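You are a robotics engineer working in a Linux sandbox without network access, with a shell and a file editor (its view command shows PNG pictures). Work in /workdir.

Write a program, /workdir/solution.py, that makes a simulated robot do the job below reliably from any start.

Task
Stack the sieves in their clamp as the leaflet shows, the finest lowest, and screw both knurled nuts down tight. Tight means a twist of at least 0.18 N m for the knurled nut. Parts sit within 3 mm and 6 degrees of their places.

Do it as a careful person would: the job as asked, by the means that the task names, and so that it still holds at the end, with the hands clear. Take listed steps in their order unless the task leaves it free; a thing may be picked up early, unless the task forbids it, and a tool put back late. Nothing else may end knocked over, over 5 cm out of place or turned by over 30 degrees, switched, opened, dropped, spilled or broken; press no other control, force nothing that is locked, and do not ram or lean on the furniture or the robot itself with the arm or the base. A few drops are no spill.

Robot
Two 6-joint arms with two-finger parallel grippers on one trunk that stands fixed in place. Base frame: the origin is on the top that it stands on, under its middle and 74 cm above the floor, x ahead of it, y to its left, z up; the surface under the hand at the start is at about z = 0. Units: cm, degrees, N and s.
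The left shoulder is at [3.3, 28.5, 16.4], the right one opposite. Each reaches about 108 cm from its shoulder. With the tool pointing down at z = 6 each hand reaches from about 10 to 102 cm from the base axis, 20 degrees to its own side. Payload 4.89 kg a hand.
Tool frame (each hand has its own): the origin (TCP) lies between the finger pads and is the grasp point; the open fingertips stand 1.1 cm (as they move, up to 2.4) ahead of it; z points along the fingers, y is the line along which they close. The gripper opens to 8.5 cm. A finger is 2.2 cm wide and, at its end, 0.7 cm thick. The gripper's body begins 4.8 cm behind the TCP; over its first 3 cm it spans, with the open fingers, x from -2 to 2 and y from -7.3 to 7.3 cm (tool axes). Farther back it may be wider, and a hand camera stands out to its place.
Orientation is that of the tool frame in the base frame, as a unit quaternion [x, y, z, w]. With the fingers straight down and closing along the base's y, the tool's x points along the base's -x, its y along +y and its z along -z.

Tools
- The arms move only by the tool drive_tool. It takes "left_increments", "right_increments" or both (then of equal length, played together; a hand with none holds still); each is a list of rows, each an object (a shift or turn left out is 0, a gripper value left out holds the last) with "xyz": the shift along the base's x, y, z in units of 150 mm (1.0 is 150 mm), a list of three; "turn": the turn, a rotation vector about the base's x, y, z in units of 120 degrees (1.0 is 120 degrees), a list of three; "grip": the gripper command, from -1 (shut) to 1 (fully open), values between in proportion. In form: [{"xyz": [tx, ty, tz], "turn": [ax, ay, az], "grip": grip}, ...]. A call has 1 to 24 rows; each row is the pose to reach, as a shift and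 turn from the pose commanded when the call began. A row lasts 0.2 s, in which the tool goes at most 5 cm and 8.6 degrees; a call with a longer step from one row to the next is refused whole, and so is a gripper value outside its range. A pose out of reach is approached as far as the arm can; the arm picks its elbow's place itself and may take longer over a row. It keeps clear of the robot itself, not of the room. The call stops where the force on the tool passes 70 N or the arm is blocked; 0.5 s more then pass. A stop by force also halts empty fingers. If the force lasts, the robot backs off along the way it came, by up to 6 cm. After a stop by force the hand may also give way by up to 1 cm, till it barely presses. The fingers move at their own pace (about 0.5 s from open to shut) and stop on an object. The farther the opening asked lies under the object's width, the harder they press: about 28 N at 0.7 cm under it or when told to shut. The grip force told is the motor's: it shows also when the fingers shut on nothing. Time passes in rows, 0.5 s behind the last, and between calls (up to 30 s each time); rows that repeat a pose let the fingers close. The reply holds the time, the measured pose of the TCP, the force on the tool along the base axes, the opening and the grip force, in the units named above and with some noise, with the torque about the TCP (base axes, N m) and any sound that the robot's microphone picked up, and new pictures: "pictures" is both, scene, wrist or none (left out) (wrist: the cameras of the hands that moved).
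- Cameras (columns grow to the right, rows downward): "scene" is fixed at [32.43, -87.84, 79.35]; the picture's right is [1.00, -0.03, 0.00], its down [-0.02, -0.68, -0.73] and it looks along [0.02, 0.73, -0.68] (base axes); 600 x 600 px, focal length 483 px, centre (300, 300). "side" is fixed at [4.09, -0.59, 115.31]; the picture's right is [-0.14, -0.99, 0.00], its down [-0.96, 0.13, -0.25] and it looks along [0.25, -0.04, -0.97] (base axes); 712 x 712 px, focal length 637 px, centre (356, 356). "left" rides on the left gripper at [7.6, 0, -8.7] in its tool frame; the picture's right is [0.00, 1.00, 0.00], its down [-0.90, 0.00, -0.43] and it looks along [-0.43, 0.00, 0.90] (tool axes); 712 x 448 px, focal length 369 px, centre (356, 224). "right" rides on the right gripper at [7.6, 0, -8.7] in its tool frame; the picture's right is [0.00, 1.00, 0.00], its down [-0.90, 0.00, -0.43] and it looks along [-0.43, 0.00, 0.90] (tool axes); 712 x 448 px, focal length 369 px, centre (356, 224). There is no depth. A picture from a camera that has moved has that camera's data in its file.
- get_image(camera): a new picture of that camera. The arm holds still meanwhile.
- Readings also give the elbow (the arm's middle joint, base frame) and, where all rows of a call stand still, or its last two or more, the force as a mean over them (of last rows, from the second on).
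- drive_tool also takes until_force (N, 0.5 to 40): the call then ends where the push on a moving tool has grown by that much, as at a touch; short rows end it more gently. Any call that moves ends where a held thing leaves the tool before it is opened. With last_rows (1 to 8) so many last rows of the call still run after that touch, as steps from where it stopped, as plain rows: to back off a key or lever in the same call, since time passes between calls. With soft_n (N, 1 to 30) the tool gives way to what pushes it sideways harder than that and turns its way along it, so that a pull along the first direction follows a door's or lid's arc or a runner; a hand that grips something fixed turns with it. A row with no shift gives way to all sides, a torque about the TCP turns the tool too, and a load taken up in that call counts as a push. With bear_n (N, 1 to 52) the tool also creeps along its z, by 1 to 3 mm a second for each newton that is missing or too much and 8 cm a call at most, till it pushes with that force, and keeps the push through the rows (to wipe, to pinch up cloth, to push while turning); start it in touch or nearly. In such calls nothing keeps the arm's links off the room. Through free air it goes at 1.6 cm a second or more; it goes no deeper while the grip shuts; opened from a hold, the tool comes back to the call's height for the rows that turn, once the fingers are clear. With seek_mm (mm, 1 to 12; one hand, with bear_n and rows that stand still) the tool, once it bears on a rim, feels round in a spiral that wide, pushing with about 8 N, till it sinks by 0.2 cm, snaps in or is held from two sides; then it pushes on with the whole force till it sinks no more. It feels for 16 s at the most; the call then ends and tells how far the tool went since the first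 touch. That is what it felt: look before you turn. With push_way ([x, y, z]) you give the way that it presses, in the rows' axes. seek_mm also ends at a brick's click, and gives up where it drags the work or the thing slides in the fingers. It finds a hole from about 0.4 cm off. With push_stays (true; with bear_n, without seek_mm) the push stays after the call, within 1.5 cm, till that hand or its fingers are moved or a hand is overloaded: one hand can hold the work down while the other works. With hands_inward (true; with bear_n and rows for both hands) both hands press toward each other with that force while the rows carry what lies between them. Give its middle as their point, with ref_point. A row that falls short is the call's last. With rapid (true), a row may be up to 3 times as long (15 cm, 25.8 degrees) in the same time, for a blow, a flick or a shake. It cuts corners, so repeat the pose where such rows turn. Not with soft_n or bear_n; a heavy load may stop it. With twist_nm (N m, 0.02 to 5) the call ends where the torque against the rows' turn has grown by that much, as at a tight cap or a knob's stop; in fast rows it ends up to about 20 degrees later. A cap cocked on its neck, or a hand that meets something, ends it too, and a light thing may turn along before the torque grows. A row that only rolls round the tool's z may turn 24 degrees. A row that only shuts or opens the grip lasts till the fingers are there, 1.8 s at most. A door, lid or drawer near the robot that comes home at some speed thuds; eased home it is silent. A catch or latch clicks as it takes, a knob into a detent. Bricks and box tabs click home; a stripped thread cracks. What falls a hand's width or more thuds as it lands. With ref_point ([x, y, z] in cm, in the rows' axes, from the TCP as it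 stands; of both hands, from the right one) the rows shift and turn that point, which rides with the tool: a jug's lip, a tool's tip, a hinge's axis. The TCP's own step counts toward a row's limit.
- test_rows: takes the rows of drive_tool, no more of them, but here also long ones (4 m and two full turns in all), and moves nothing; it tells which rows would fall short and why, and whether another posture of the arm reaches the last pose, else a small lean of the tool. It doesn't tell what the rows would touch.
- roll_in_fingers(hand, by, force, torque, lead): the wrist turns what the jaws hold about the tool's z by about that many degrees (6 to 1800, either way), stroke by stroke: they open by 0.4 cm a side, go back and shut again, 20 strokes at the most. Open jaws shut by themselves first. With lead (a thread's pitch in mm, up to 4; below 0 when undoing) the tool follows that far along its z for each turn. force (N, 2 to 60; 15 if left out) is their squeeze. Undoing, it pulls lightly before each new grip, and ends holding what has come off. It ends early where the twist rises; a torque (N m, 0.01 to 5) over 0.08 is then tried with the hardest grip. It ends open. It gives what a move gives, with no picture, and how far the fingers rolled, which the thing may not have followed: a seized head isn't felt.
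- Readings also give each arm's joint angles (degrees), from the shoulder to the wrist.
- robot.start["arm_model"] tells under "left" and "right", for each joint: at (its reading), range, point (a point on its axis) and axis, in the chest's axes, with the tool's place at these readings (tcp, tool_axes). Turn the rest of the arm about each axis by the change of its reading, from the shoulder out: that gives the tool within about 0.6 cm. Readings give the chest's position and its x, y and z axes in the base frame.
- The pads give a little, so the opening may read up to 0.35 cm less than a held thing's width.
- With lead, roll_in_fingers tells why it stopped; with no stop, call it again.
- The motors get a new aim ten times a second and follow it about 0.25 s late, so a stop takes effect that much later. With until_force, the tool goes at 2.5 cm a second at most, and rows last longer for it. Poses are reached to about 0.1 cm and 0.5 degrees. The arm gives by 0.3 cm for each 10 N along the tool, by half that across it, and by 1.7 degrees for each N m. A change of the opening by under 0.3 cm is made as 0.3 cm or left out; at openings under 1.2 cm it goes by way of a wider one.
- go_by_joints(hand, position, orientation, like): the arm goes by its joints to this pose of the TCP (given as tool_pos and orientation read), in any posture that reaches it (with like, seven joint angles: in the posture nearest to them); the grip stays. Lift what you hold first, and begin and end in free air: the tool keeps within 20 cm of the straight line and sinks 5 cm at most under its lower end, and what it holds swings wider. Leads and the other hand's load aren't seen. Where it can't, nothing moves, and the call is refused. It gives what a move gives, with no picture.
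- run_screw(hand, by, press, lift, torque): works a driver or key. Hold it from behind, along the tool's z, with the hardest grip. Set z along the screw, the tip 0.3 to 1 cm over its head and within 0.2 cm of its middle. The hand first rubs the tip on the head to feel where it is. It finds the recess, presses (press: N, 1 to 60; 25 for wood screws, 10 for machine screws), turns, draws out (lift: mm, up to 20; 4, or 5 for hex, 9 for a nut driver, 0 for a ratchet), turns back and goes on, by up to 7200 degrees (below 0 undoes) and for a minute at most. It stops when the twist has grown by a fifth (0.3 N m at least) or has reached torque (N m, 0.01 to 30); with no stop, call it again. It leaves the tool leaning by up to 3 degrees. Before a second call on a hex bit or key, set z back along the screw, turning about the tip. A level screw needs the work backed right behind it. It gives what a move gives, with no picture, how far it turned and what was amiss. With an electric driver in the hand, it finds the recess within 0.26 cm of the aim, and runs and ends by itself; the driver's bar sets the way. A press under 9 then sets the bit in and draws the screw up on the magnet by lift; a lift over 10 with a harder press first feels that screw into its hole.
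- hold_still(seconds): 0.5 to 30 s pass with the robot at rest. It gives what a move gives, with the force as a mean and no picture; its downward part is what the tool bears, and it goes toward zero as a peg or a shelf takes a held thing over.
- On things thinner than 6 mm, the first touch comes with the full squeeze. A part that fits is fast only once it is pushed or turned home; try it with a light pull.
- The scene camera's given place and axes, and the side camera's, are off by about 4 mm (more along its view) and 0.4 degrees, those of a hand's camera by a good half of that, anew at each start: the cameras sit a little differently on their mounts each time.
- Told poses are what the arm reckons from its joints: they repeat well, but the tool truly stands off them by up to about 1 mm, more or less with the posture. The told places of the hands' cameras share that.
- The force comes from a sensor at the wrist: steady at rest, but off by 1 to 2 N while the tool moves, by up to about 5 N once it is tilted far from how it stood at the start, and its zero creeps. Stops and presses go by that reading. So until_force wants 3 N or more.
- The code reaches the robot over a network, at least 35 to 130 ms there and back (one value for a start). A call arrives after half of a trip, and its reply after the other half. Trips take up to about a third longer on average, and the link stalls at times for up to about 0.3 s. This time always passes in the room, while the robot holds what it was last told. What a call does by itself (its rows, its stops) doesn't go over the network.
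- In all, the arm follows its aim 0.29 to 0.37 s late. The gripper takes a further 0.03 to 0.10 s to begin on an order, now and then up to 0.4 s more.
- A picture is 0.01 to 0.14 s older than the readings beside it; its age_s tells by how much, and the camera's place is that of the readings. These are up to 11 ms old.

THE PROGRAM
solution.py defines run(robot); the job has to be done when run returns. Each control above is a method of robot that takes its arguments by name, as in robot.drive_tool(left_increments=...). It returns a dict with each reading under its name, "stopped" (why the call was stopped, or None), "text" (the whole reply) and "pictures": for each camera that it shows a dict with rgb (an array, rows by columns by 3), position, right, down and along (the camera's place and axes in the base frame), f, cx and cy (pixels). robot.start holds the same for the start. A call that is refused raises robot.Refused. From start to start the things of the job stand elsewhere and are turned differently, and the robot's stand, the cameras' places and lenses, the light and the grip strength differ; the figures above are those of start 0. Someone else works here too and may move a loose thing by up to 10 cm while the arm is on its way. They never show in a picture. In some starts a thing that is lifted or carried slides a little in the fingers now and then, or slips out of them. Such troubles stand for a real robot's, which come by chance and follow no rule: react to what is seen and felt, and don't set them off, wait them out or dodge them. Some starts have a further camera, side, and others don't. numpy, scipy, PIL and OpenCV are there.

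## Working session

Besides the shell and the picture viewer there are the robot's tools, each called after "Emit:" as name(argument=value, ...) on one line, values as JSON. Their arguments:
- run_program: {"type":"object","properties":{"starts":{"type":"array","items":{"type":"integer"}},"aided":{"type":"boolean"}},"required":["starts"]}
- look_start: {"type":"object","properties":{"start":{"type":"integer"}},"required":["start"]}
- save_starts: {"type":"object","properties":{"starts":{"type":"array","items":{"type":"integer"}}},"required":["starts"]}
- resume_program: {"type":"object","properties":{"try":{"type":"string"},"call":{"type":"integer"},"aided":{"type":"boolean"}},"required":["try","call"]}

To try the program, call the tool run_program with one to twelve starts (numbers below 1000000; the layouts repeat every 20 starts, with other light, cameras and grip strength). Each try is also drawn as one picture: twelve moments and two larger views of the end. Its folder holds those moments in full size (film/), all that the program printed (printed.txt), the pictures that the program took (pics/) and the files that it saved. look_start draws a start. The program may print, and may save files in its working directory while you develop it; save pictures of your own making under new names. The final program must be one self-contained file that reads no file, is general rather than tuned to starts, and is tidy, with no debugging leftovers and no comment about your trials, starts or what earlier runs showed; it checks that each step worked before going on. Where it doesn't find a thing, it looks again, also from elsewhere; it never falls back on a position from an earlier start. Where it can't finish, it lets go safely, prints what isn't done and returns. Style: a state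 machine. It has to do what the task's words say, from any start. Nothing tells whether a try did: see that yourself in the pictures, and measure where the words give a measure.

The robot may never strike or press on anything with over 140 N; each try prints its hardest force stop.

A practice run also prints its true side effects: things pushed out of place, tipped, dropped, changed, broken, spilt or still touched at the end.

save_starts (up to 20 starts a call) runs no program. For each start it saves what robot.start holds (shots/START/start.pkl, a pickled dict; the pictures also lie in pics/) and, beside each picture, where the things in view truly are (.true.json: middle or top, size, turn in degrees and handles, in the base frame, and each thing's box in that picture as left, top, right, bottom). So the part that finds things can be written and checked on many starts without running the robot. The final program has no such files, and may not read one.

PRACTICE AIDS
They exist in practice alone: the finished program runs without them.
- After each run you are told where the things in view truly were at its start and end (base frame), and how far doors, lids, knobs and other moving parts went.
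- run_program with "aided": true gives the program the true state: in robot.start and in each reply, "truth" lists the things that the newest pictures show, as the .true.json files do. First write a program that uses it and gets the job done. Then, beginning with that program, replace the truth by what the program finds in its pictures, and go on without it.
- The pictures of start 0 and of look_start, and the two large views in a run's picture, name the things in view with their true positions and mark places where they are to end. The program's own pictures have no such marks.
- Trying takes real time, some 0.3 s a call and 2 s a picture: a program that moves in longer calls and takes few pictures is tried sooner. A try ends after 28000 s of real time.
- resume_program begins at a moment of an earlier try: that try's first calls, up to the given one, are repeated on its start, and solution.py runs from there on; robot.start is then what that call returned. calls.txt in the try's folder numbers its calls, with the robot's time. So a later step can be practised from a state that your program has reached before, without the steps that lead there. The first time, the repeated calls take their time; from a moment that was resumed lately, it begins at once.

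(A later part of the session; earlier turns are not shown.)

```bash
cd /workdir && cat src/e_arm.py src/f_scene.py
```

```text
# ---------------------------------------------------------------- moving one arm

ROWS = 22
TRAVEL_MARGIN = 1.5
TRAVEL_HEIGHTS = (14.0, 30.0, 36.0)
HUBS = ((42.0, -26.0), (38.0, -45.0), (44.0, -8.0))  # of the right arm


class Link:
    """The robot and its latest readings."""

    def __init__(self, robot):
        self.robot, self.readings = robot, robot.start

    def call(self, name, **arguments):
        try:
            reply = getattr(self.robot, name)(**arguments)
        except self.robot.Refused as why:
            raise Setback(f"{name} was refused: {why}") from None
        if "time_s" in reply:
            self.readings = reply
        return reply


class Arm:
    def __init__(self, link, side):
        self.link, self.side = link, side
        self.other = None
        self.load = None
        self.camera = NOMINAL

    def reading(self, name):
        return self.link.readings[f"{self.side}_{name}"]

    def frame(self):
        return np.array(self.reading("tool_pos")), Rotation.from_quat(self.reading("orientation")).as_matrix()

    def pose(self):
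        point, axes = self.frame()
        heading = bearing(axes[:, 1]) - 90
        return pose(point, heading, np.degrees(np.arctan2(dot(axes[:, 2], unit(heading)), -axes[2, 2])))

    def tool(self):
        """The hand and its load as balls."""
        balls = hand_balls(np.clip(self.reading("grip_width"), 0, OPEN))
        return balls if self.load is None else np.vstack([balls, self.load.balls()])

    def body(self, at=None):
        """The whole arm as balls in the base frame."""
        at = (self.pose() if at is None else at)[None]
        _, inner, outer = arm_chain(self.side, at)
        tool = self.tool()
        balls = np.concatenate([inner, outer, carried(tool[tool[:, 3] > 0.8], at)], 1)[0]
        return balls[np.isfinite(balls).all(1)]

    def rows(self, poses, opening=None):
        point, axes = self.frame()
        grip = {} if opening is None else {"grip": grip_value(opening)}
        turns = Rotation.from_matrix(tool_axes(poses) @ axes.T).as_rotvec(degrees=True)
        return {f"{self.side}_increments": [{"xyz": ((p[:3] - point) / 15).tolist(), "turn": (turn / 120).tolist(), **grip}
                                            for p, turn in zip(poses, turns)]}

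    def reaches(self, way, opening=None):
        """Whether the robot itself expects to get through these waypoints."""
        poses = sampled(unwound([self.pose(), *way]), 30, 60)
        return "fall short" not in self.link.call("test_rows", **self.rows(poses, opening))["text"]

    def play(self, poses, opening=None, pictures="none", **options):
        """Drive through the poses, a row each, until a call is stopped."""
        chunks = np.array_split(poses, -(-len(poses) // ROWS))
        for chunk in chunks:
            reply = self.link.call("drive_tool", **self.rows(chunk, opening), **options,
                                   pictures=pictures if chunk is chunks[-1] else "none")
            if reply["stopped"]:
                break
        return reply

    def follow(self, way, opening=None, look=False):
        """Go through free air along the waypoints; with look, return the view from the last one."""
        for waypoints in (way, way[-1:]):
            way = unwound([self.pose(), *waypoints])
            poses = [p for a, b in zip(way, way[1:]) for p in (*sampled([a, b]), b)]
            reply = self.play(np.array(poses + poses[-1:] * look), opening, "wrist" if look else "none")
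            if reply["stopped"]:
                raise Setback(f"the {self.side} arm was stopped: {reply['stopped']}")
            miss = near_heading(self.pose(), way[-1]) - way[-1]
            if norm(miss[:3]) < 0.5 and norm(miss[3:]) < 2.5:
                return self.view(reply) if look else None
        raise Setback(f"the {self.side} hand fell short of its pose")

    def rise(self, z, **options):
        here = self.pose()
        return self.follow([raised(here, max(z - here[2], 0))], **options)

    def feel(self, way, stride, force=4.0):
        """Creep along the waypoints till the hand touches something; returns whether it did."""
        return bool(self.play(sampled(unwound([self.pose(), *way]), stride, 3.0), until_force=force)["stopped"])

    def stay(self, look, **row):
        reply = self.link.call("drive_tool", **{f"{self.side}_increments": [row] * 2}, pictures="wrist" if look else "none")
        return self.view(reply) if look else None

    def look(self):
        return self.stay(True, xyz=[0, 0, 0])

    def grip(self, opening, look=False):
        return self.stay(look, grip=grip_value(opening))

    def let_go(self):
        self.grip(SHAPES[self.load.part.kind].opening)
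        self.load = None

    def holds(self):
        return self.load is not None and abs(self.reading("grip_width") - SHAPES[self.load.part.kind].width + 0.08) < 0.4

    def view(self, reply):
        return View(reply["pictures"][self.side], self.camera, *self.frame(), self.reading("grip_width"))

    def route(self, goal, prisms, tool):
        """The shortest free way to a pose out of a few plain ones, or None."""
        start, other = self.pose(), self.other.body()
        ways = []
        for turn in (0, -360, 360):
            end = near_heading(goal, start) + [0, 0, 0, turn, 0]
            if abs(end[3] - start[3]) > 350:
                continue
            ways.append([start, end])
            for height in (max(start[2], end[2]), *TRAVEL_HEIGHTS):
                up, over = (raised(p, max(height - p[2], 0)) for p in (start, end))
                ways.append([up, over, end])
                for (x, y), share in itertools.product(HUBS, (0.5, 0, 1)):
                    hub = pose((x, y * MIRROR[self.side], max(up[2], over[2])), start[3] + share * (end[3] - start[3]))
                    ways.append([up, hub, over, end])
        for way in sorted(ways, key=lambda way: len(sampled([start] + way))):
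            poses = sampled(way)
            near_end = np.minimum(*(norm(poses[:, :2] - p[:2]) for p in (start, goal))) < 3
            rising = clearance(self.side, sampled([start, way[0]]), tool, FAR_AWAY, other, 0) > -2
            if rising.all() and (clearance(self.side, poses, tool, prisms, other, np.where(near_end, 0.1, TRAVEL_MARGIN)) > -0.1).all():
                legs = [(a, b) for a, b in zip([start] + way, way) if norm(b - a) > 1e-6]
                return [p for a, b in legs for p in [(a + b) / 2] * int(abs(b[3] - a[3]) > 170) + [b]] or [way[-1]]
        return None


def grip_value(opening):
    return float(np.clip(2 * opening / OPEN - 1, -1, 1))


def near_heading(p, other):
    """The same pose, its heading within half a turn of the other's."""
    return pose(p[:3], other[3] + wrap(p[3] - other[3]), p[4])


def unwound(way):
    """The waypoints, each reached from the one before by the shorter turn."""
    return list(itertools.accumulate(way, lambda before, p: near_heading(p, before)))


# ---------------------------------------------------------------- what is known of the table

SEATS = {**{kind: FLOOR + PITCH * i for i, kind in enumerate(STACK)},  # heights of the undersides
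         "bar": SHOULDER, "washer": SHOULDER + 1.4, "nut": SHOULDER + 2.4}
NUT_START = 23.6  # where a nut meets the thread
CLOSE = 32.0  # from nearer than this a label can be read


@dataclass(eq=False)
class Part:
    kind: str
    origin: np.ndarray  # the middle of its underside
    angle: float = None  # the bearing of a sieve's label or of the bar's length
    merit: float = 0.0
    blank: list = field(default_factory=list)  # the sides from which a sieve showed no label
    set_aside: int = 0

    def prism(self):
        shape = SHAPES[self.kind]
        if self.kind == "bar":
            return prism(self.origin, shape.height, half=(BAR_HALF, shape.radius), angle=self.angle)
        return prism(self.origin, shape.height, shape.radius)

    def likely_angle(self):
        """The known angle; for a label not yet seen, the unseen side that is most towards the robot."""
        if self.angle is not None:
            return self.angle
        sides = 180 + np.array([0.0, 40, -40, 80, -80, 120, -120, 180])
        return next((a for a in sides if all(abs(wrap(a - seen)) > 60 for seen in self.blank)), sides[0])

    def covers(self, point):
        return prism_gap(np.array([[*at_height(point, 0.3), 0]]), [self.prism()]) < 0.6


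@dataclass
class Hold:
    """How a part sits in the fingers: its origin and axes in the tool frame, its angle from its own x."""
    part: Part
    offset: np.ndarray
    axes: np.ndarray
    angle: float = None
    found: float = 0.0

    @property
    def tilt(self):
        return np.degrees(np.arctan2(self.axes[2, 0], -self.axes[2, 2]))

    def frame(self, tcp, tool):
        return tcp + tool @ self.offset, tool @ self.axes

    def measure(self, view):
        """Fit the part again: it has stayed, slid down, or shifted and turned between the pads."""
        outline, (origin, axes) = OUTLINES[self.part.kind], self.frame(view.tcp, view.tool)
        fit = refine(view, outline, origin, axes, (0.03, 0.03, 0, 0, 0, 0), (2, 1.5))
        rivals = [fit_height(view, outline, origin, axes)]
        if self.part.kind == "bar":
            rivals += [refine(view, outline, origin, leaned(axes, 0, pitch), (0.03, 0.03, 0.03, 0, 3, 0)) for pitch in (-3, 3)]
        for rival in sorted(rivals, key=lambda rival: rival.found):
            changed = norm(rival.origin - origin) > 0.15 or norm(rival.axes[:, 0] - axes[:, 0]) > np.radians(1.8)
            if changed and rival.found > fit.found + 0.05:
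                fit = rival
        if fit.found < self.found - 0.25:
            shifts = grid(1.2, 0.1) @ axes.T[[0, 2, 1]]
            starts = [best_shift(view, outline, origin, leaned(axes, 0, pitch), shifts) for pitch in (0, -8, 8, -16, 16)]
            rival = max((refine(view, outline, *start, (0.2, 0.05, 0.5, 0, 3, 0)) for start in starts), key=lambda f: f.found)
            if rival.found > fit.found + 0.15:
                fit = rival
        self.offset, self.axes = (fit.origin - view.tcp) @ view.tool, view.tool.T @ fit.axes

    def hand_pose(self, origin, heading):
        """The pose that has the part standing level at this place."""
        hand = pose(origin, heading, self.tilt)
        hand[:3] -= tool_axes(hand) @ self.offset
        return hand

    def balls(self):
        shape = SHAPES[self.part.kind]
        if self.part.kind == "bar":
            spots = np.linspace(-7.3, 7.3, 9)[:, None] * unit(0.0)
        else:
            spots = max(shape.radius - 1.3, 0) * unit(np.arange(0.0, 360, 45))
        size = min(shape.radius, 1.35)
        return np.column_stack([self.offset + (spots + size * UP) @ self.axes.T, np.full(len(spots), size)])

    def corners(self, view):
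        """Points round the part, in the base frame."""
        shape = SHAPES[self.part.kind]
        plan = (shape.radius + 0.15) * unit(np.arange(0.0, 360, 20))
        plan[:, 0] += np.sign(plan[:, 0]) * (BAR_HALF - 0.5) * (self.part.kind == "bar")
        return view.tcp + (self.offset + np.vstack([plan, plan + shape.height * UP]) @ self.axes.T) @ view.tool.T


def things_in(view, kinds, low, high):
    """The parts of these kinds that a view shows on a patch of the table."""
    plan, robot = Plan(view, low, high), arm_foot("left") + arm_foot("right") + CAMERA_STAND[:1]
    parts = [Part(kind, fit.origin, fit.angle if kind in ("bar", "clamp") else None, merit)
             for kind in kinds for fit, merit in sightings(view, plan, kind)
             if prism_gap(np.array([[*fit.origin, 0]]), robot) > 0.8]
    return sorted(parts, key=lambda part: -part.merit)


def without_rivals(parts):
    """Of parts that claim the same place, the likeliest."""
    kept = []
    for part in sorted(parts, key=lambda part: -part.merit):
        if not any(other.covers(part.origin) or part.covers(other.origin) for other in kept):
            kept.append(part)
    return kept


class Scene:
    def __init__(self):
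        self.clamp = None
        self.leaflet = [prism((66, 0), 27, half=(14, 45))]
        self.loose = []
        self.placed = []  # pairs of kind and place along the clamp
        self.mirages = []  # where a close look did not bear out a far one

    def to_do(self):
        return STEPS[len(self.placed):]

    def missing(self):
        """The kinds of which fewer are known than are needed."""
        known = [part.kind for part in self.loose]
        return [kind for kind in dict.fromkeys(self.to_do()) if known.count(kind) < self.to_do().count(kind)]

    def free_places(self, kind):
        places = (SPAN, -SPAN) if kind in ("washer", "nut") else (0.0,)
        return [x for x in places if (kind, x) not in self.placed]

    def seat(self, kind, x, z=None):
        return self.clamp.origin + self.clamp.axes @ [x, 0, SEATS[kind] if z is None else z]

    def front(self):
        """The bearing of the clamp's long side that faces the robot."""
        return 180 + wrap(self.clamp.angle - 90, 180)

    def stack_top(self):
        stacked = [kind for kind, _ in self.placed if kind in STACK]
        return SEATS[stacked[-1]] + SHAPES[stacked[-1]].height if stacked else 0.0

    def barred(self):
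        return len(self.placed) > len(STACK)

    # obstacles

    def fixtures(self, arm):
        return CAMERA_STAND + arm_foot(arm.other.side) + self.leaflet

    def posts(self):
        return [prism(self.seat("bar", x), top, radius) for x in (SPAN, -SPAN)
                for top, radius in ((SHOULDER, POST), (STUD_TOP, STUD))]

    def on_table(self, without=None):
        centre, angle = self.clamp.origin, self.clamp.angle
        prisms = [prism(centre, BASE_TOP, half=BASE_HALF, angle=angle), prism(centre, max(self.stack_top(), RING_TOP), RING)]
        prisms += [prism(centre, STUD_TOP + 0.7, 1.5, (SPAN, 0), angle, SHOULDER)] * self.barred()
        return prisms + self.posts() + [part.prism() for part in self.loose if part is not without]

    def for_travel(self, arm):
        """Loose parts may have been moved, so all the table counts as taken up to their height."""
        prisms = self.fixtures(arm) + [prism((30, -5), CUP.height, half=(40, 70))]
        if self.clamp is not None:
            prisms += [prism(self.clamp.origin, STUD_TOP + 0.7, 1.5 if self.barred() else POST, (SPAN, 0), self.clamp.angle),
                       prism(self.clamp.origin, self.stack_top(), CUP.radius)]
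        return prisms

    # learning from views

    def believable(self, part):
        on_leaflet = prism_gap(np.array([[*part.origin, 0]]), self.leaflet[:1]) < 0
        in_stack = self.placed and norm((part.origin - self.clamp.origin)[:2]) < RING
        mirage = part.merit < 0.65 and any(norm(part.origin - spot) < 1.5 for spot in self.mirages)
        return not (on_leaflet or in_stack or mirage)

    def take_stock(self, sighted):
        """Rebuild the list of loose parts from what several far views showed."""
        merged = []
        for part in sorted(filter(self.believable, sighted), key=lambda part: -part.merit):
            same = next((p for p in merged if p.kind == part.kind and norm(p.origin - part.origin) < 1.5), None)
            if same is None:
                merged.append(Part(part.kind, part.origin, part.angle, part.merit))
            else:
                same.merit += part.merit / 2
        clamp = max((p for p in merged if p.kind == "clamp"), key=lambda p: p.merit, default=None)
        if clamp is not None:
            self.clamp = Fit(clamp.origin, level_axes(wrap(clamp.angle + 90, 180) - 90))
        self.loose = []
        for part in without_rivals([p for p in merged if p.kind != "clamp"]):
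            if part.kind in self.missing():
                self.loose.append(part)

    def update(self, view, centre, reach):
        """Correct the loose parts round a place from a view; returns those that it shows."""
        low, high = np.maximum(centre[:2] - reach, BENCH[0]), np.minimum(centre[:2] + reach, BENCH[1])
        news = without_rivals(filter(self.believable, things_in(view, dict.fromkeys(self.to_do()), low, high)))
        pairs = [(norm(new.origin - old.origin), new, old) for new in news for old in self.loose if new.kind == old.kind]
        seen = []
        for gap, new, old in sorted(pairs, key=lambda pair: pair[0]):
            if old not in seen and new in news and (gap < 1.5 or (new.merit > 0.45 and gap < 16)):
                if gap > 1.0:
                    old.angle, old.blank = None, []
                old.origin, old.angle = new.origin, new.angle if new.kind == "bar" else old.angle
                seen.append(old)
                news.remove(new)
        for new in news:
            if new.merit > 0.5 and new.kind in self.missing():
                self.loose.append(new)
                seen.append(new)
        for part in seen:
            if part.kind in SIEVES and norm(view.eye - part.origin) < CLOSE:
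                label = label_bearing(view, part.origin, np.eye(3))
                part.angle = part.angle if label is None else label
                part.blank += [bearing(view.eye - part.origin)] * (label is None)
        return seen

    def refit_clamp(self, view, load=None):
        """Measure the clamp afresh; returns how far it stood from where it was thought to be."""
        def outline(eye):
            return clamp_outline(eye, self.stack_top(), self.barred())

        mask = view.hiding(load.corners(view)) if load else None
        level = level_axes(self.clamp.angle)
        before = self.seat("bar", 0)
        for reach, step, turns in ((0.6, 0.15, (-1.5, 0, 1.5)), (11.0, 0.3, np.arange(-21.0, 22, 3))):
            origin, axes = best_shift(view, outline, at_height(before, 0), level, grid(reach, step), turns, mask)
            fit = refine(view, outline, origin, axes, (0.5, 0.5, 0, 0.2, 0.2, 3), (5, 3, 2, 1.5), mask)
            if fit.found > 0.55 and fit.in_view > 0.15:
                self.clamp = fit
                return norm(self.seat("bar", 0) - before)
        raise Setback("the clamp does not show where it should")

    def rim(self, view, load):
        """The middle of the rim that the held part is to sit in."""
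        below = self.placed[-1][0] if self.placed else None
        outline = ring_outline if below is None else pan_rim_outline if below == "pan" else sieve_rim_outline
        guess = self.seat("pan", 0, SEATS.get(below, 0.0))
        fit = fit_place(view, outline, guess, 0.4, 0.05, (2, 1.5), view.hiding(load.corners(view)))
        return fit.origin if fit.found > 0.5 and fit.in_view > 0.15 else guess

    def stud_tip(self, view, x, load):
        fit = fit_place(view, tip_outline, self.seat("bar", x, STUD_TOP), 0.3, 0.03, (1.5, 1, 1), view.hiding(load.corners(view)))
        return fit.origin if fit.found > 0.35 and fit.in_view > 0.6 else None

    def part_at_seat(self, view, kind, x):
        """A part in its place, or else caught somewhere above it; None where the view shows neither."""
        outline, seat, axes = OUTLINES[kind], self.seat(kind, x), level_axes(self.clamp.angle)
        fit = refine(view, outline, *best_shift(view, outline, seat, axes, grid(0.45, 0.075)), (0.3, 0.3, 0.3, 3, 3, 1))
        if fit.found > 0.5 and self.is_home(fit, kind, x):
            return fit
        perch = SPIGOT if kind in STACK else STUD_TOP - SEATS[kind]
        leans = [(0, 0), (0, 6), (0, -6)] + [(10, 0), (-10, 0), (0, 12), (0, -12)] * (kind != "bar")
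        fits = [refine(view, outline, *best_shift(view, outline, seat + share * perch * UP, leaned(axes, *lean), grid(1.8, 0.15)),
                       (0.3, 0.3, 0.5, 4, 4, 2)) for share in (0.3, 0.7, 1.0) for lean in leans]
        return max((f for f in fits if f.found > 0.6 and f.origin[2] > seat[2] - 0.45), key=lambda f: f.found, default=None)

    def is_home(self, fit, kind, x):
        miss = fit.origin - self.seat(kind, x)
        return norm(miss[:2]) < 0.35 and abs(miss[2]) < 0.45 and fit.lean < 5
```

```bash
cd /workdir && cat src/g_plan.py src/d_find.py
```

```text
# ---------------------------------------------------------------- choosing a move

HOVER = 5.0  # over the grasp
ENTRY = 26.6  # a part's underside as it passes over the studs
GRASP_MARGIN = 0.35
TILTS = (0, 15, -15, 25, -25, 35, -35, 45, -45)
COMPASS = np.arange(0.0, 360, 5)


def parked(arm):
    return pose((46, -55 * MIRROR[arm.side], 37), 0)


@dataclass
class Move:
    """One arm takes a part, to a place in the clamp or, without one, to a better spot on the table."""
    arm: Arm
    part: Part
    pick: np.ndarray
    place: float = None
    heading: float = None
    cost: float = 0.0
    taken: bool = False  # the part is off the table and not yet known to be in its place
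    fitted: bool = False  # the hand has felt it go home


def pick_poses(part, headings, tilt):
    shape, lean = SHAPES[part.kind], np.sin(np.radians(tilt))
    tips = part.origin + 0.9 * lean * unit(headings) + (shape.pinch + 0.85 * abs(lean)) * UP
    poses = np.column_stack([tips, headings, np.full(len(headings), float(tilt))])
    poses[:, :3] -= tip_lead(shape.width) * tool_axes(poses)[..., 2]
    return poses


def hold_from(part, pick):
    tool, angle = tool_axes(pick), part.angle
    return Hold(part, (part.origin - pick[:3]) @ tool, tool.T @ level_axes(pick[3]), None if angle is None else angle - pick[3])


class Planner:
    def __init__(self, scene, arms):
        self.scene, self.arms = scene, arms
        self.ruled_out = []  # pairs of arm and pose that proved out of its reach

    def room(self, arm, poses, tool, prisms, margin=GRASP_MARGIN):
        room = clearance(arm.side, poses, tool, prisms, arm.other.body(parked(arm.other)), margin)
        for p in (p for who, p in self.ruled_out if who is arm):
            room[(norm(poses[:, :3] - p[:3]) < 1.5) & (abs(wrap(poses[:, 3] - p[3])) < 18) & (abs(poses[:, 4] - p[4]) < 5)] = -1
        return room

    def table_cost(self, arm, part, poses):
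        """The cost of going down to each pose on the table and up again; infinite where there is no room."""
        scene, hand = self.scene, hand_balls(SHAPES[part.kind].opening)
        prisms = scene.fixtures(arm) + scene.on_table(part)
        room = np.minimum(self.room(arm, poses, hand, prisms), self.room(arm, raised(poses, 2.5), hand, prisms))
        above = self.room(arm, raised(poses, HOVER), hand, scene.for_travel(arm), 0.3)
        return np.where(np.minimum(room, above) > 0, 1.5 - np.minimum(room, 1.5), np.inf) + self.roll_cost(arm, poses)

    def clamp_cost(self, arm, hold, x, headings):
        """The cost of setting a held part in its place with each heading."""
        scene, kind = self.scene, hold.part.kind
        poses = np.array([hold.hand_pose(scene.seat(kind, x), heading) for heading in headings])
        prisms = scene.fixtures(arm) + (scene.posts() if kind in STACK else [])
        room = np.minimum.reduce([self.room(arm, raised(poses, dz), hand_balls(SHAPES[kind].opening), prisms)
                                  for dz in np.linspace(0, ENTRY - SEATS[kind], 3)])
        cost = np.where(room > 0, 2 * (1.3 - np.minimum(room, 1.3)), np.inf)
        return cost + self.roll_cost(arm, poses) * (8 if kind == "nut" else 1)

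    @staticmethod
    def roll_cost(arm, poses):
        return np.nan_to_num(arm_chain(arm.side, poses)[0][:, 5] / 180) ** 2

    def pick_cost(self, arm, part, poses):
        here = arm.pose()
        cost = self.table_cost(arm, part, poses) + norm(poses[:, :2] - parked(arm)[:2]) / 40
        cost += abs(wrap(poses[:, 3] - here[3])) / (60 if norm(here[:2] - part.origin[:2]) < 4 else 400)
        if part.kind in SIEVES:
            askew = abs(wrap(poses[:, 3] + 180 - part.likely_angle()))
            cost += np.clip(askew - 50, 0, 30) / (4 if part.angle is None else 40)
        return cost

    def place_headings(self, kind):
        return self.scene.clamp.angle + (np.array([0.0, 180]) if kind == "bar" else COMPASS)

    def direct(self, arm, part, x):
        """The best way for an arm to take a part straight to a place in the clamp."""
        headings = self.place_headings(part.kind)
        if part.kind in SIEVES:
            grips = headings + part.likely_angle() - self.scene.front()
        else:
            grips = headings - headings[0] + (part.angle or 0.0)
        picks = pick_poses(part, grips, 0)
        cost = self.pick_cost(arm, part, picks)[:, None] + self.clamp_cost(arm, hold_from(part, picks[0]), x, headings)
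        if part.kind in SIEVES:
            cost[~np.eye(len(cost), dtype=bool)] = np.inf
        i, j = np.unravel_index(cost.argmin(), cost.shape)
        return Move(arm, part, picks[i], x, headings[j], cost[i, j] + norm(self.scene.seat("bar", x)[:2] - parked(arm)[:2]) / 40)

    def awkward(self, arm, part, tilt):
        """The best way for an arm to pick a part up at all."""
        picks = pick_poses(part, part.angle + np.array([0.0, 180]) if part.kind == "bar" else COMPASS, tilt)
        cost = self.table_cost(arm, part, picks) + abs(tilt) / 25 + norm(picks[:, :2] - parked(arm)[:2]) / 40
        here = arm.pose()
        if norm(here[:2] - part.origin[:2]) < 4:
            cost += (abs(wrap(picks[:, 3] - here[3])) + abs(tilt - here[4])) / 40
        return Move(arm, part, picks[cost.argmin()], cost=cost.min())

    def next_move(self):
        """The best move for the next step; None where no such part is known within reach."""
        kind = self.scene.to_do()[0]
        pairs = list(itertools.product(self.arms, [part for part in self.scene.loose if part.kind == kind]))
        moves = [self.direct(arm, part, x) for arm, part in pairs for x in self.scene.free_places(kind)]
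        if not any(np.isfinite(move.cost) for move in moves):
            moves = [self.awkward(arm, part, tilt) for arm, part in pairs for tilt in TILTS]
        return min((move for move in moves if np.isfinite(move.cost)), key=lambda move: move.cost, default=None)

    def spot(self, arm):
        """A pose that sets the held part down in the open, turned as it is wanted in the clamp."""
        scene, hold = self.scene, arm.load
        part = hold.part
        spots = np.array([(x, y, 0.0) for x in np.arange(26, 49, 2) for y in np.arange(-48, 49, 2)])
        size = BAR_HALF if part.kind == "bar" else SHAPES[part.kind].radius
        balls = np.pad(spots + UP / 2, ((0, 0), (0, 1)), constant_values=size)[:, None]
        free = np.minimum(prism_gap(balls, scene.on_table(part) + scene.leaflet), prism_gap(balls, scene.posts()) + size - 9)
        home = (38, -22 * MIRROR[arm.side] * (part.set_aside % 2 == 0))
        order = np.argsort(norm(spots[:, :2] - home) / 8 - np.minimum(free, 3.5))
        headings = arm.pose()[3] + COMPASS
        wanted = scene.clamp.angle if part.kind == "bar" else scene.front()
        for origin in spots[order][free[order] > 0.8][:12]:
            poses = np.array([hold.hand_pose(origin, heading) for heading in headings])
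            cost = self.table_cost(arm, part, poses)
            if hold.angle is None:
                cost += abs(wrap(headings - headings[0])) / 60
            else:
                cost += abs(wrap(headings + hold.angle - wanted, 180 if part.kind == "bar" else 360)) / 60
            if np.isfinite(cost.min()):
                return poses[cost.argmin()]
        raise Setback("no free spot is left on the table")


# ---------------------------------------------------------------- finding things

HUES = {"red": 27, "orange": 52, "nut": 74, "yellow": 82, "green": 173, "teal": -136, "blue": -104, "purple": -73}
GREY_HUE = -105  # of bare metal, against the table's colour
BENCH = (np.array([-4.0, -72.0]), np.array([59.0, 60.0]))  # where loose parts can lie
LABEL_HALF, LABEL_SPAN = 28, (1.15, 2.0)  # degrees round the wall, heights on it
LEAFLET_HALF, LEAFLET_DEPTH = 21.0, 19.3
CELL = 0.2


def layer(view, name):
    """How much each pixel is of a colour, is bare metal, or is bright."""
    if name == "light":
        return np.log(view.balanced.mean(-1) + 0.05)
    hue = HUES.get(name, GREY_HUE)
    along, aside = (view.tint @ unit(np.float32(angle))[:2] for angle in (hue, hue + 90))
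    if name == "grey":
        return np.clip((along - 0.015) / 0.025, 0, 1) * (norm(view.tint) < 0.12)
    least = 0.11 if name in ("blue", "purple", "teal") else 0.06
    return np.clip((along - least) / 0.05, 0, 1) * np.clip(3 - abs(aside) / (0.085 * abs(along) + 0.003), 0, 1)


class Plan:
    """A view laid flat on a patch of the table, for averaging its layers over rings round each place."""

    def __init__(self, view, low, high):
        self.view = view
        x, y = np.meshgrid(*(np.arange(a - 4.4, b + 4.4, CELL) for a, b in zip(low, high)), indexing="ij")
        self.places = np.dstack([x, y, 0 * x])
        self.inside = (x >= low[0]) & (x <= high[0]) & (y >= low[1]) & (y <= high[1])
        self.levels, self.layers = {}, {}

    def mean(self, name, z, inner, outer):
        if name not in self.layers:
            self.layers[name] = layer(self.view, name).astype(np.float32)
        if z not in self.levels:
            self.levels[z] = self.view.project(self.places + z * UP).astype(np.float32)
        shown = cv2.remap(self.view.open_to_view, self.levels[z], None, cv2.INTER_NEAREST)
        values = cv2.remap(self.layers[name], self.levels[z], None, cv2.INTER_LINEAR) * shown
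        steps = np.arange(-round(outer / CELL), round(outer / CELL) + 1) * CELL
        radius = np.hypot(steps, steps[:, None])
        ring = ((radius >= inner) & (radius <= outer)).astype(np.float32)
        total, share = (cv2.filter2D(image, -1, ring / ring.sum()) for image in (values, shown))
        return np.where(share > 0.5, total / np.maximum(share, 0.5), np.nan)

    def likeness(self, kind):
        """From 0 to 1, how much each place looks like this kind of thing."""
        mean = self.mean
        if kind in SIEVES:
            tests = [mean(kind, 2.6, 2.45, 2.75), 1.5 * (1 - mean(kind, 2.6, 3.4, 4.2))]
        elif kind == "nut":
            tests = [mean(kind, 1.6, 0.6, 1.3), 1.6 - 2 * mean(kind, 1.6, 2.0, 2.7)]
        elif kind == "washer":
            tests = [(mean("light", 1.0, 1.7, 2.2) - mean("light", 1.0, 0.5, 1.0)) / 0.8, 1.5 * (1 - mean("grey", 1.0, 1.7, 2.5))]
        elif kind == "lid":
            tests = [(mean("light", 1.0, 1.8, 2.6) - mean("light", 2.6, 0, 0.9)) / 0.6, mean("grey", 1.0, 1.5, 2.6),
                     1.5 * (1 - mean("grey", 1.0, 3.5, 4.3))]
        elif kind == "pan":
            tests = [mean("grey", 2.6, 0, 2.0), mean("grey", 2.6, 2.2, 2.7), 1.5 * (1 - mean("grey", 2.6, 3.4, 4.2)),
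                     2 + (mean("light", 2.6, 0, 0.9) - mean("light", 2.6, 1.8, 2.7)) / 0.35]
        elif kind == "hole":
            tests = [(mean("light", 1.4, 0.7, 1.1) - mean("light", 1.4, 0, 0.3)) / 0.9, mean("grey", 1.4, 0.7, 1.1)]
        else:
            ring = mean("light", 2.6, 2.55, 3.0)
            tests = [(mean("light", 1.6, 0.5, 1.8) - ring) / 0.8, (mean("light", 1.6, 3.7, 4.4) - ring) / 0.8,
                     1.5 * mean("grey", 1.6, 3.7, 4.4)]
        return np.clip(np.nan_to_num(np.minimum.reduce(tests)), 0, 1) * self.inside + 0.01 * np.nan_to_num(tests[0])

    def seeds(self, kind, count):
        """The likeliest places, well apart."""
        score, seeds = self.likeness(kind), []
        while len(seeds) < count and score.max() > 0.42:
            row, column = np.unravel_index(score.argmax(), score.shape)
            seeds.append((self.places[row, column], min(score.max(), 1.0)))
            cv2.circle(score, (int(column), int(row)), int((4.5 if kind in STACK else 2.3) / CELL), 0, -1)
        return seeds


def fit_on_table(view, shape, origin, angle, reach, turns=(0.0,)):
    origin, axes = best_shift(view, shape, origin, level_axes(angle), grid(reach, 0.15 if reach < 1.3 else 0.25), turns)
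    return refine(view, shape, origin, axes, (0.5, 0.5, 0, 0, 0, 3 * (len(turns) > 1)), (3, 2, 1.5))


def sightings(view, plan, kind):
    """Things of this kind standing on the table in a view, as pairs of fit and merit."""
    if kind == "bar":
        holes = plan.seeds("hole", 14)
        tries = [(fit_on_table(view, bar_outline, (a + b) / 2, bearing(b - a), 0.3, (-1, 0, 1)), min(p, q))
                 for (a, p), (b, q) in itertools.combinations(holes, 2) if abs(norm(a - b) - 2 * SPAN) < 0.6]
    elif kind == "clamp":
        rings = [(fit_on_table(view, ring_outline, seed, 0.0, 0.6), like) for seed, like in plan.seeds("ring", 2)]
        tries = [(fit_on_table(view, clamp_outline, ring.origin, 0.0, 0.1, np.arange(0, 180, 1.5)), like)
                 for ring, like in rings if ring.found > 0.5]
    else:
        tries = [(fit_on_table(view, OUTLINES[kind], seed, 0.0, 1.8 if kind in STACK else 0.9), like)
                 for seed, like in plan.seeds(kind, 2 if kind in SIEVES else 4)]
    return [(fit, like * fit.found * fit.in_view) for fit, like in tries if fit.found > 0.42 and fit.in_view > 0.5]


def label_bearing(view, origin, axes):
    """Which way a sieve's label faces, about its own axis, or None where the view does not show it."""
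    angles = np.arange(0.0, 360)
    wall = CUP.radius * unit(angles)[:, None] + np.linspace(*LABEL_SPAN, 7)[:, None] * UP
    pixels = view.project(origin + wall @ axes.T)
    sight = (view.eye - origin) @ axes - wall[:, 0]
    shown = (dot(sight, unit(angles)) > 0.14 * norm(sight)) & (sample(view.open_to_view, pixels).min(1) > 0.99)
    white = np.log(np.sort(sample(view.balanced, pixels).min(-1), 1)[:, 3:].mean(1) + 0.1)

    def mean(first, last):
        turns = [np.roll(np.where(shown, white, np.nan), -i) for i in range(first, last + 1)]
        return np.mean(turns, 0)

    rise = np.nan_to_num(np.minimum(mean(1, 2) - mean(-2, -1), 1.3 * (mean(1, 12) - mean(-8, -1))))
    fall = np.nan_to_num(np.minimum(mean(-2, -1) - mean(1, 2), 1.3 * (mean(-12, -1) - mean(1, 8))))
    sharp = np.nan_to_num(abs(mean(1, 1) - mean(-1, -1)))
    ends = np.roll(rise * (1 + sharp), LABEL_HALF) + np.roll(fall * (1 + sharp), -LABEL_HALF)
    return angles[ends.argmax()] if ends.max() > 0.24 else None


def leaflet_prisms(views):
    """The leaflet, a sloping sheet behind the parts, as a flight of steps."""
    x, y = np.meshgrid(np.arange(34, 74, 0.5), np.arange(-70, 60, 0.5), indexing="ij")
    places, votes, shown = np.dstack([x, y, np.full_like(x, 0.5)]), 0, 0
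    for view in views:
        pixels = view.project(places)
        mask = sample(view.open_to_view, pixels)
        votes = votes + mask * np.clip(norm(sample(cv2.blur(view.tint, (3, 3)), pixels)) / 0.008 - 2.4, -1, 1)
        shown = shown + mask
    paper = (votes / (shown + 0.3)).astype(np.float32)
    near = np.dstack(np.meshgrid(np.arange(-16, 16.1, 0.5), np.arange(-28, 28.1, 0.5), [0], indexing="ij"))
    best = (-np.inf, None, None)
    for angle in np.arange(-24.0, 25, 1.5):
        deep, wide = dot(near, unit(angle)), abs(dot(near, unit(angle + 90)))
        pattern = np.where((deep > 0) & (wide < LEAFLET_HALF), 1, -1) * (abs(deep) < 4) * (wide < LEAFLET_HALF + 4)
        score = cv2.filter2D(paper, -1, pattern.astype(np.float32), borderType=cv2.BORDER_CONSTANT)
        if score.max() > best[0]:
            best = (score.max(), places[np.unravel_index(score.argmax(), score.shape)], angle)
    _, foot, angle = best
    steps = (0, 1.2, 2.4, 4, 6, 9, 12, 15.3)
    return [prism(foot + unit(angle) * (a + LEAFLET_DEPTH) / 2, 0.8 + 1.73 * b, 0, ((LEAFLET_DEPTH - a) / 2, LEAFLET_HALF + 0.7), angle)
            for a, b in zip(steps, steps[1:])]
```

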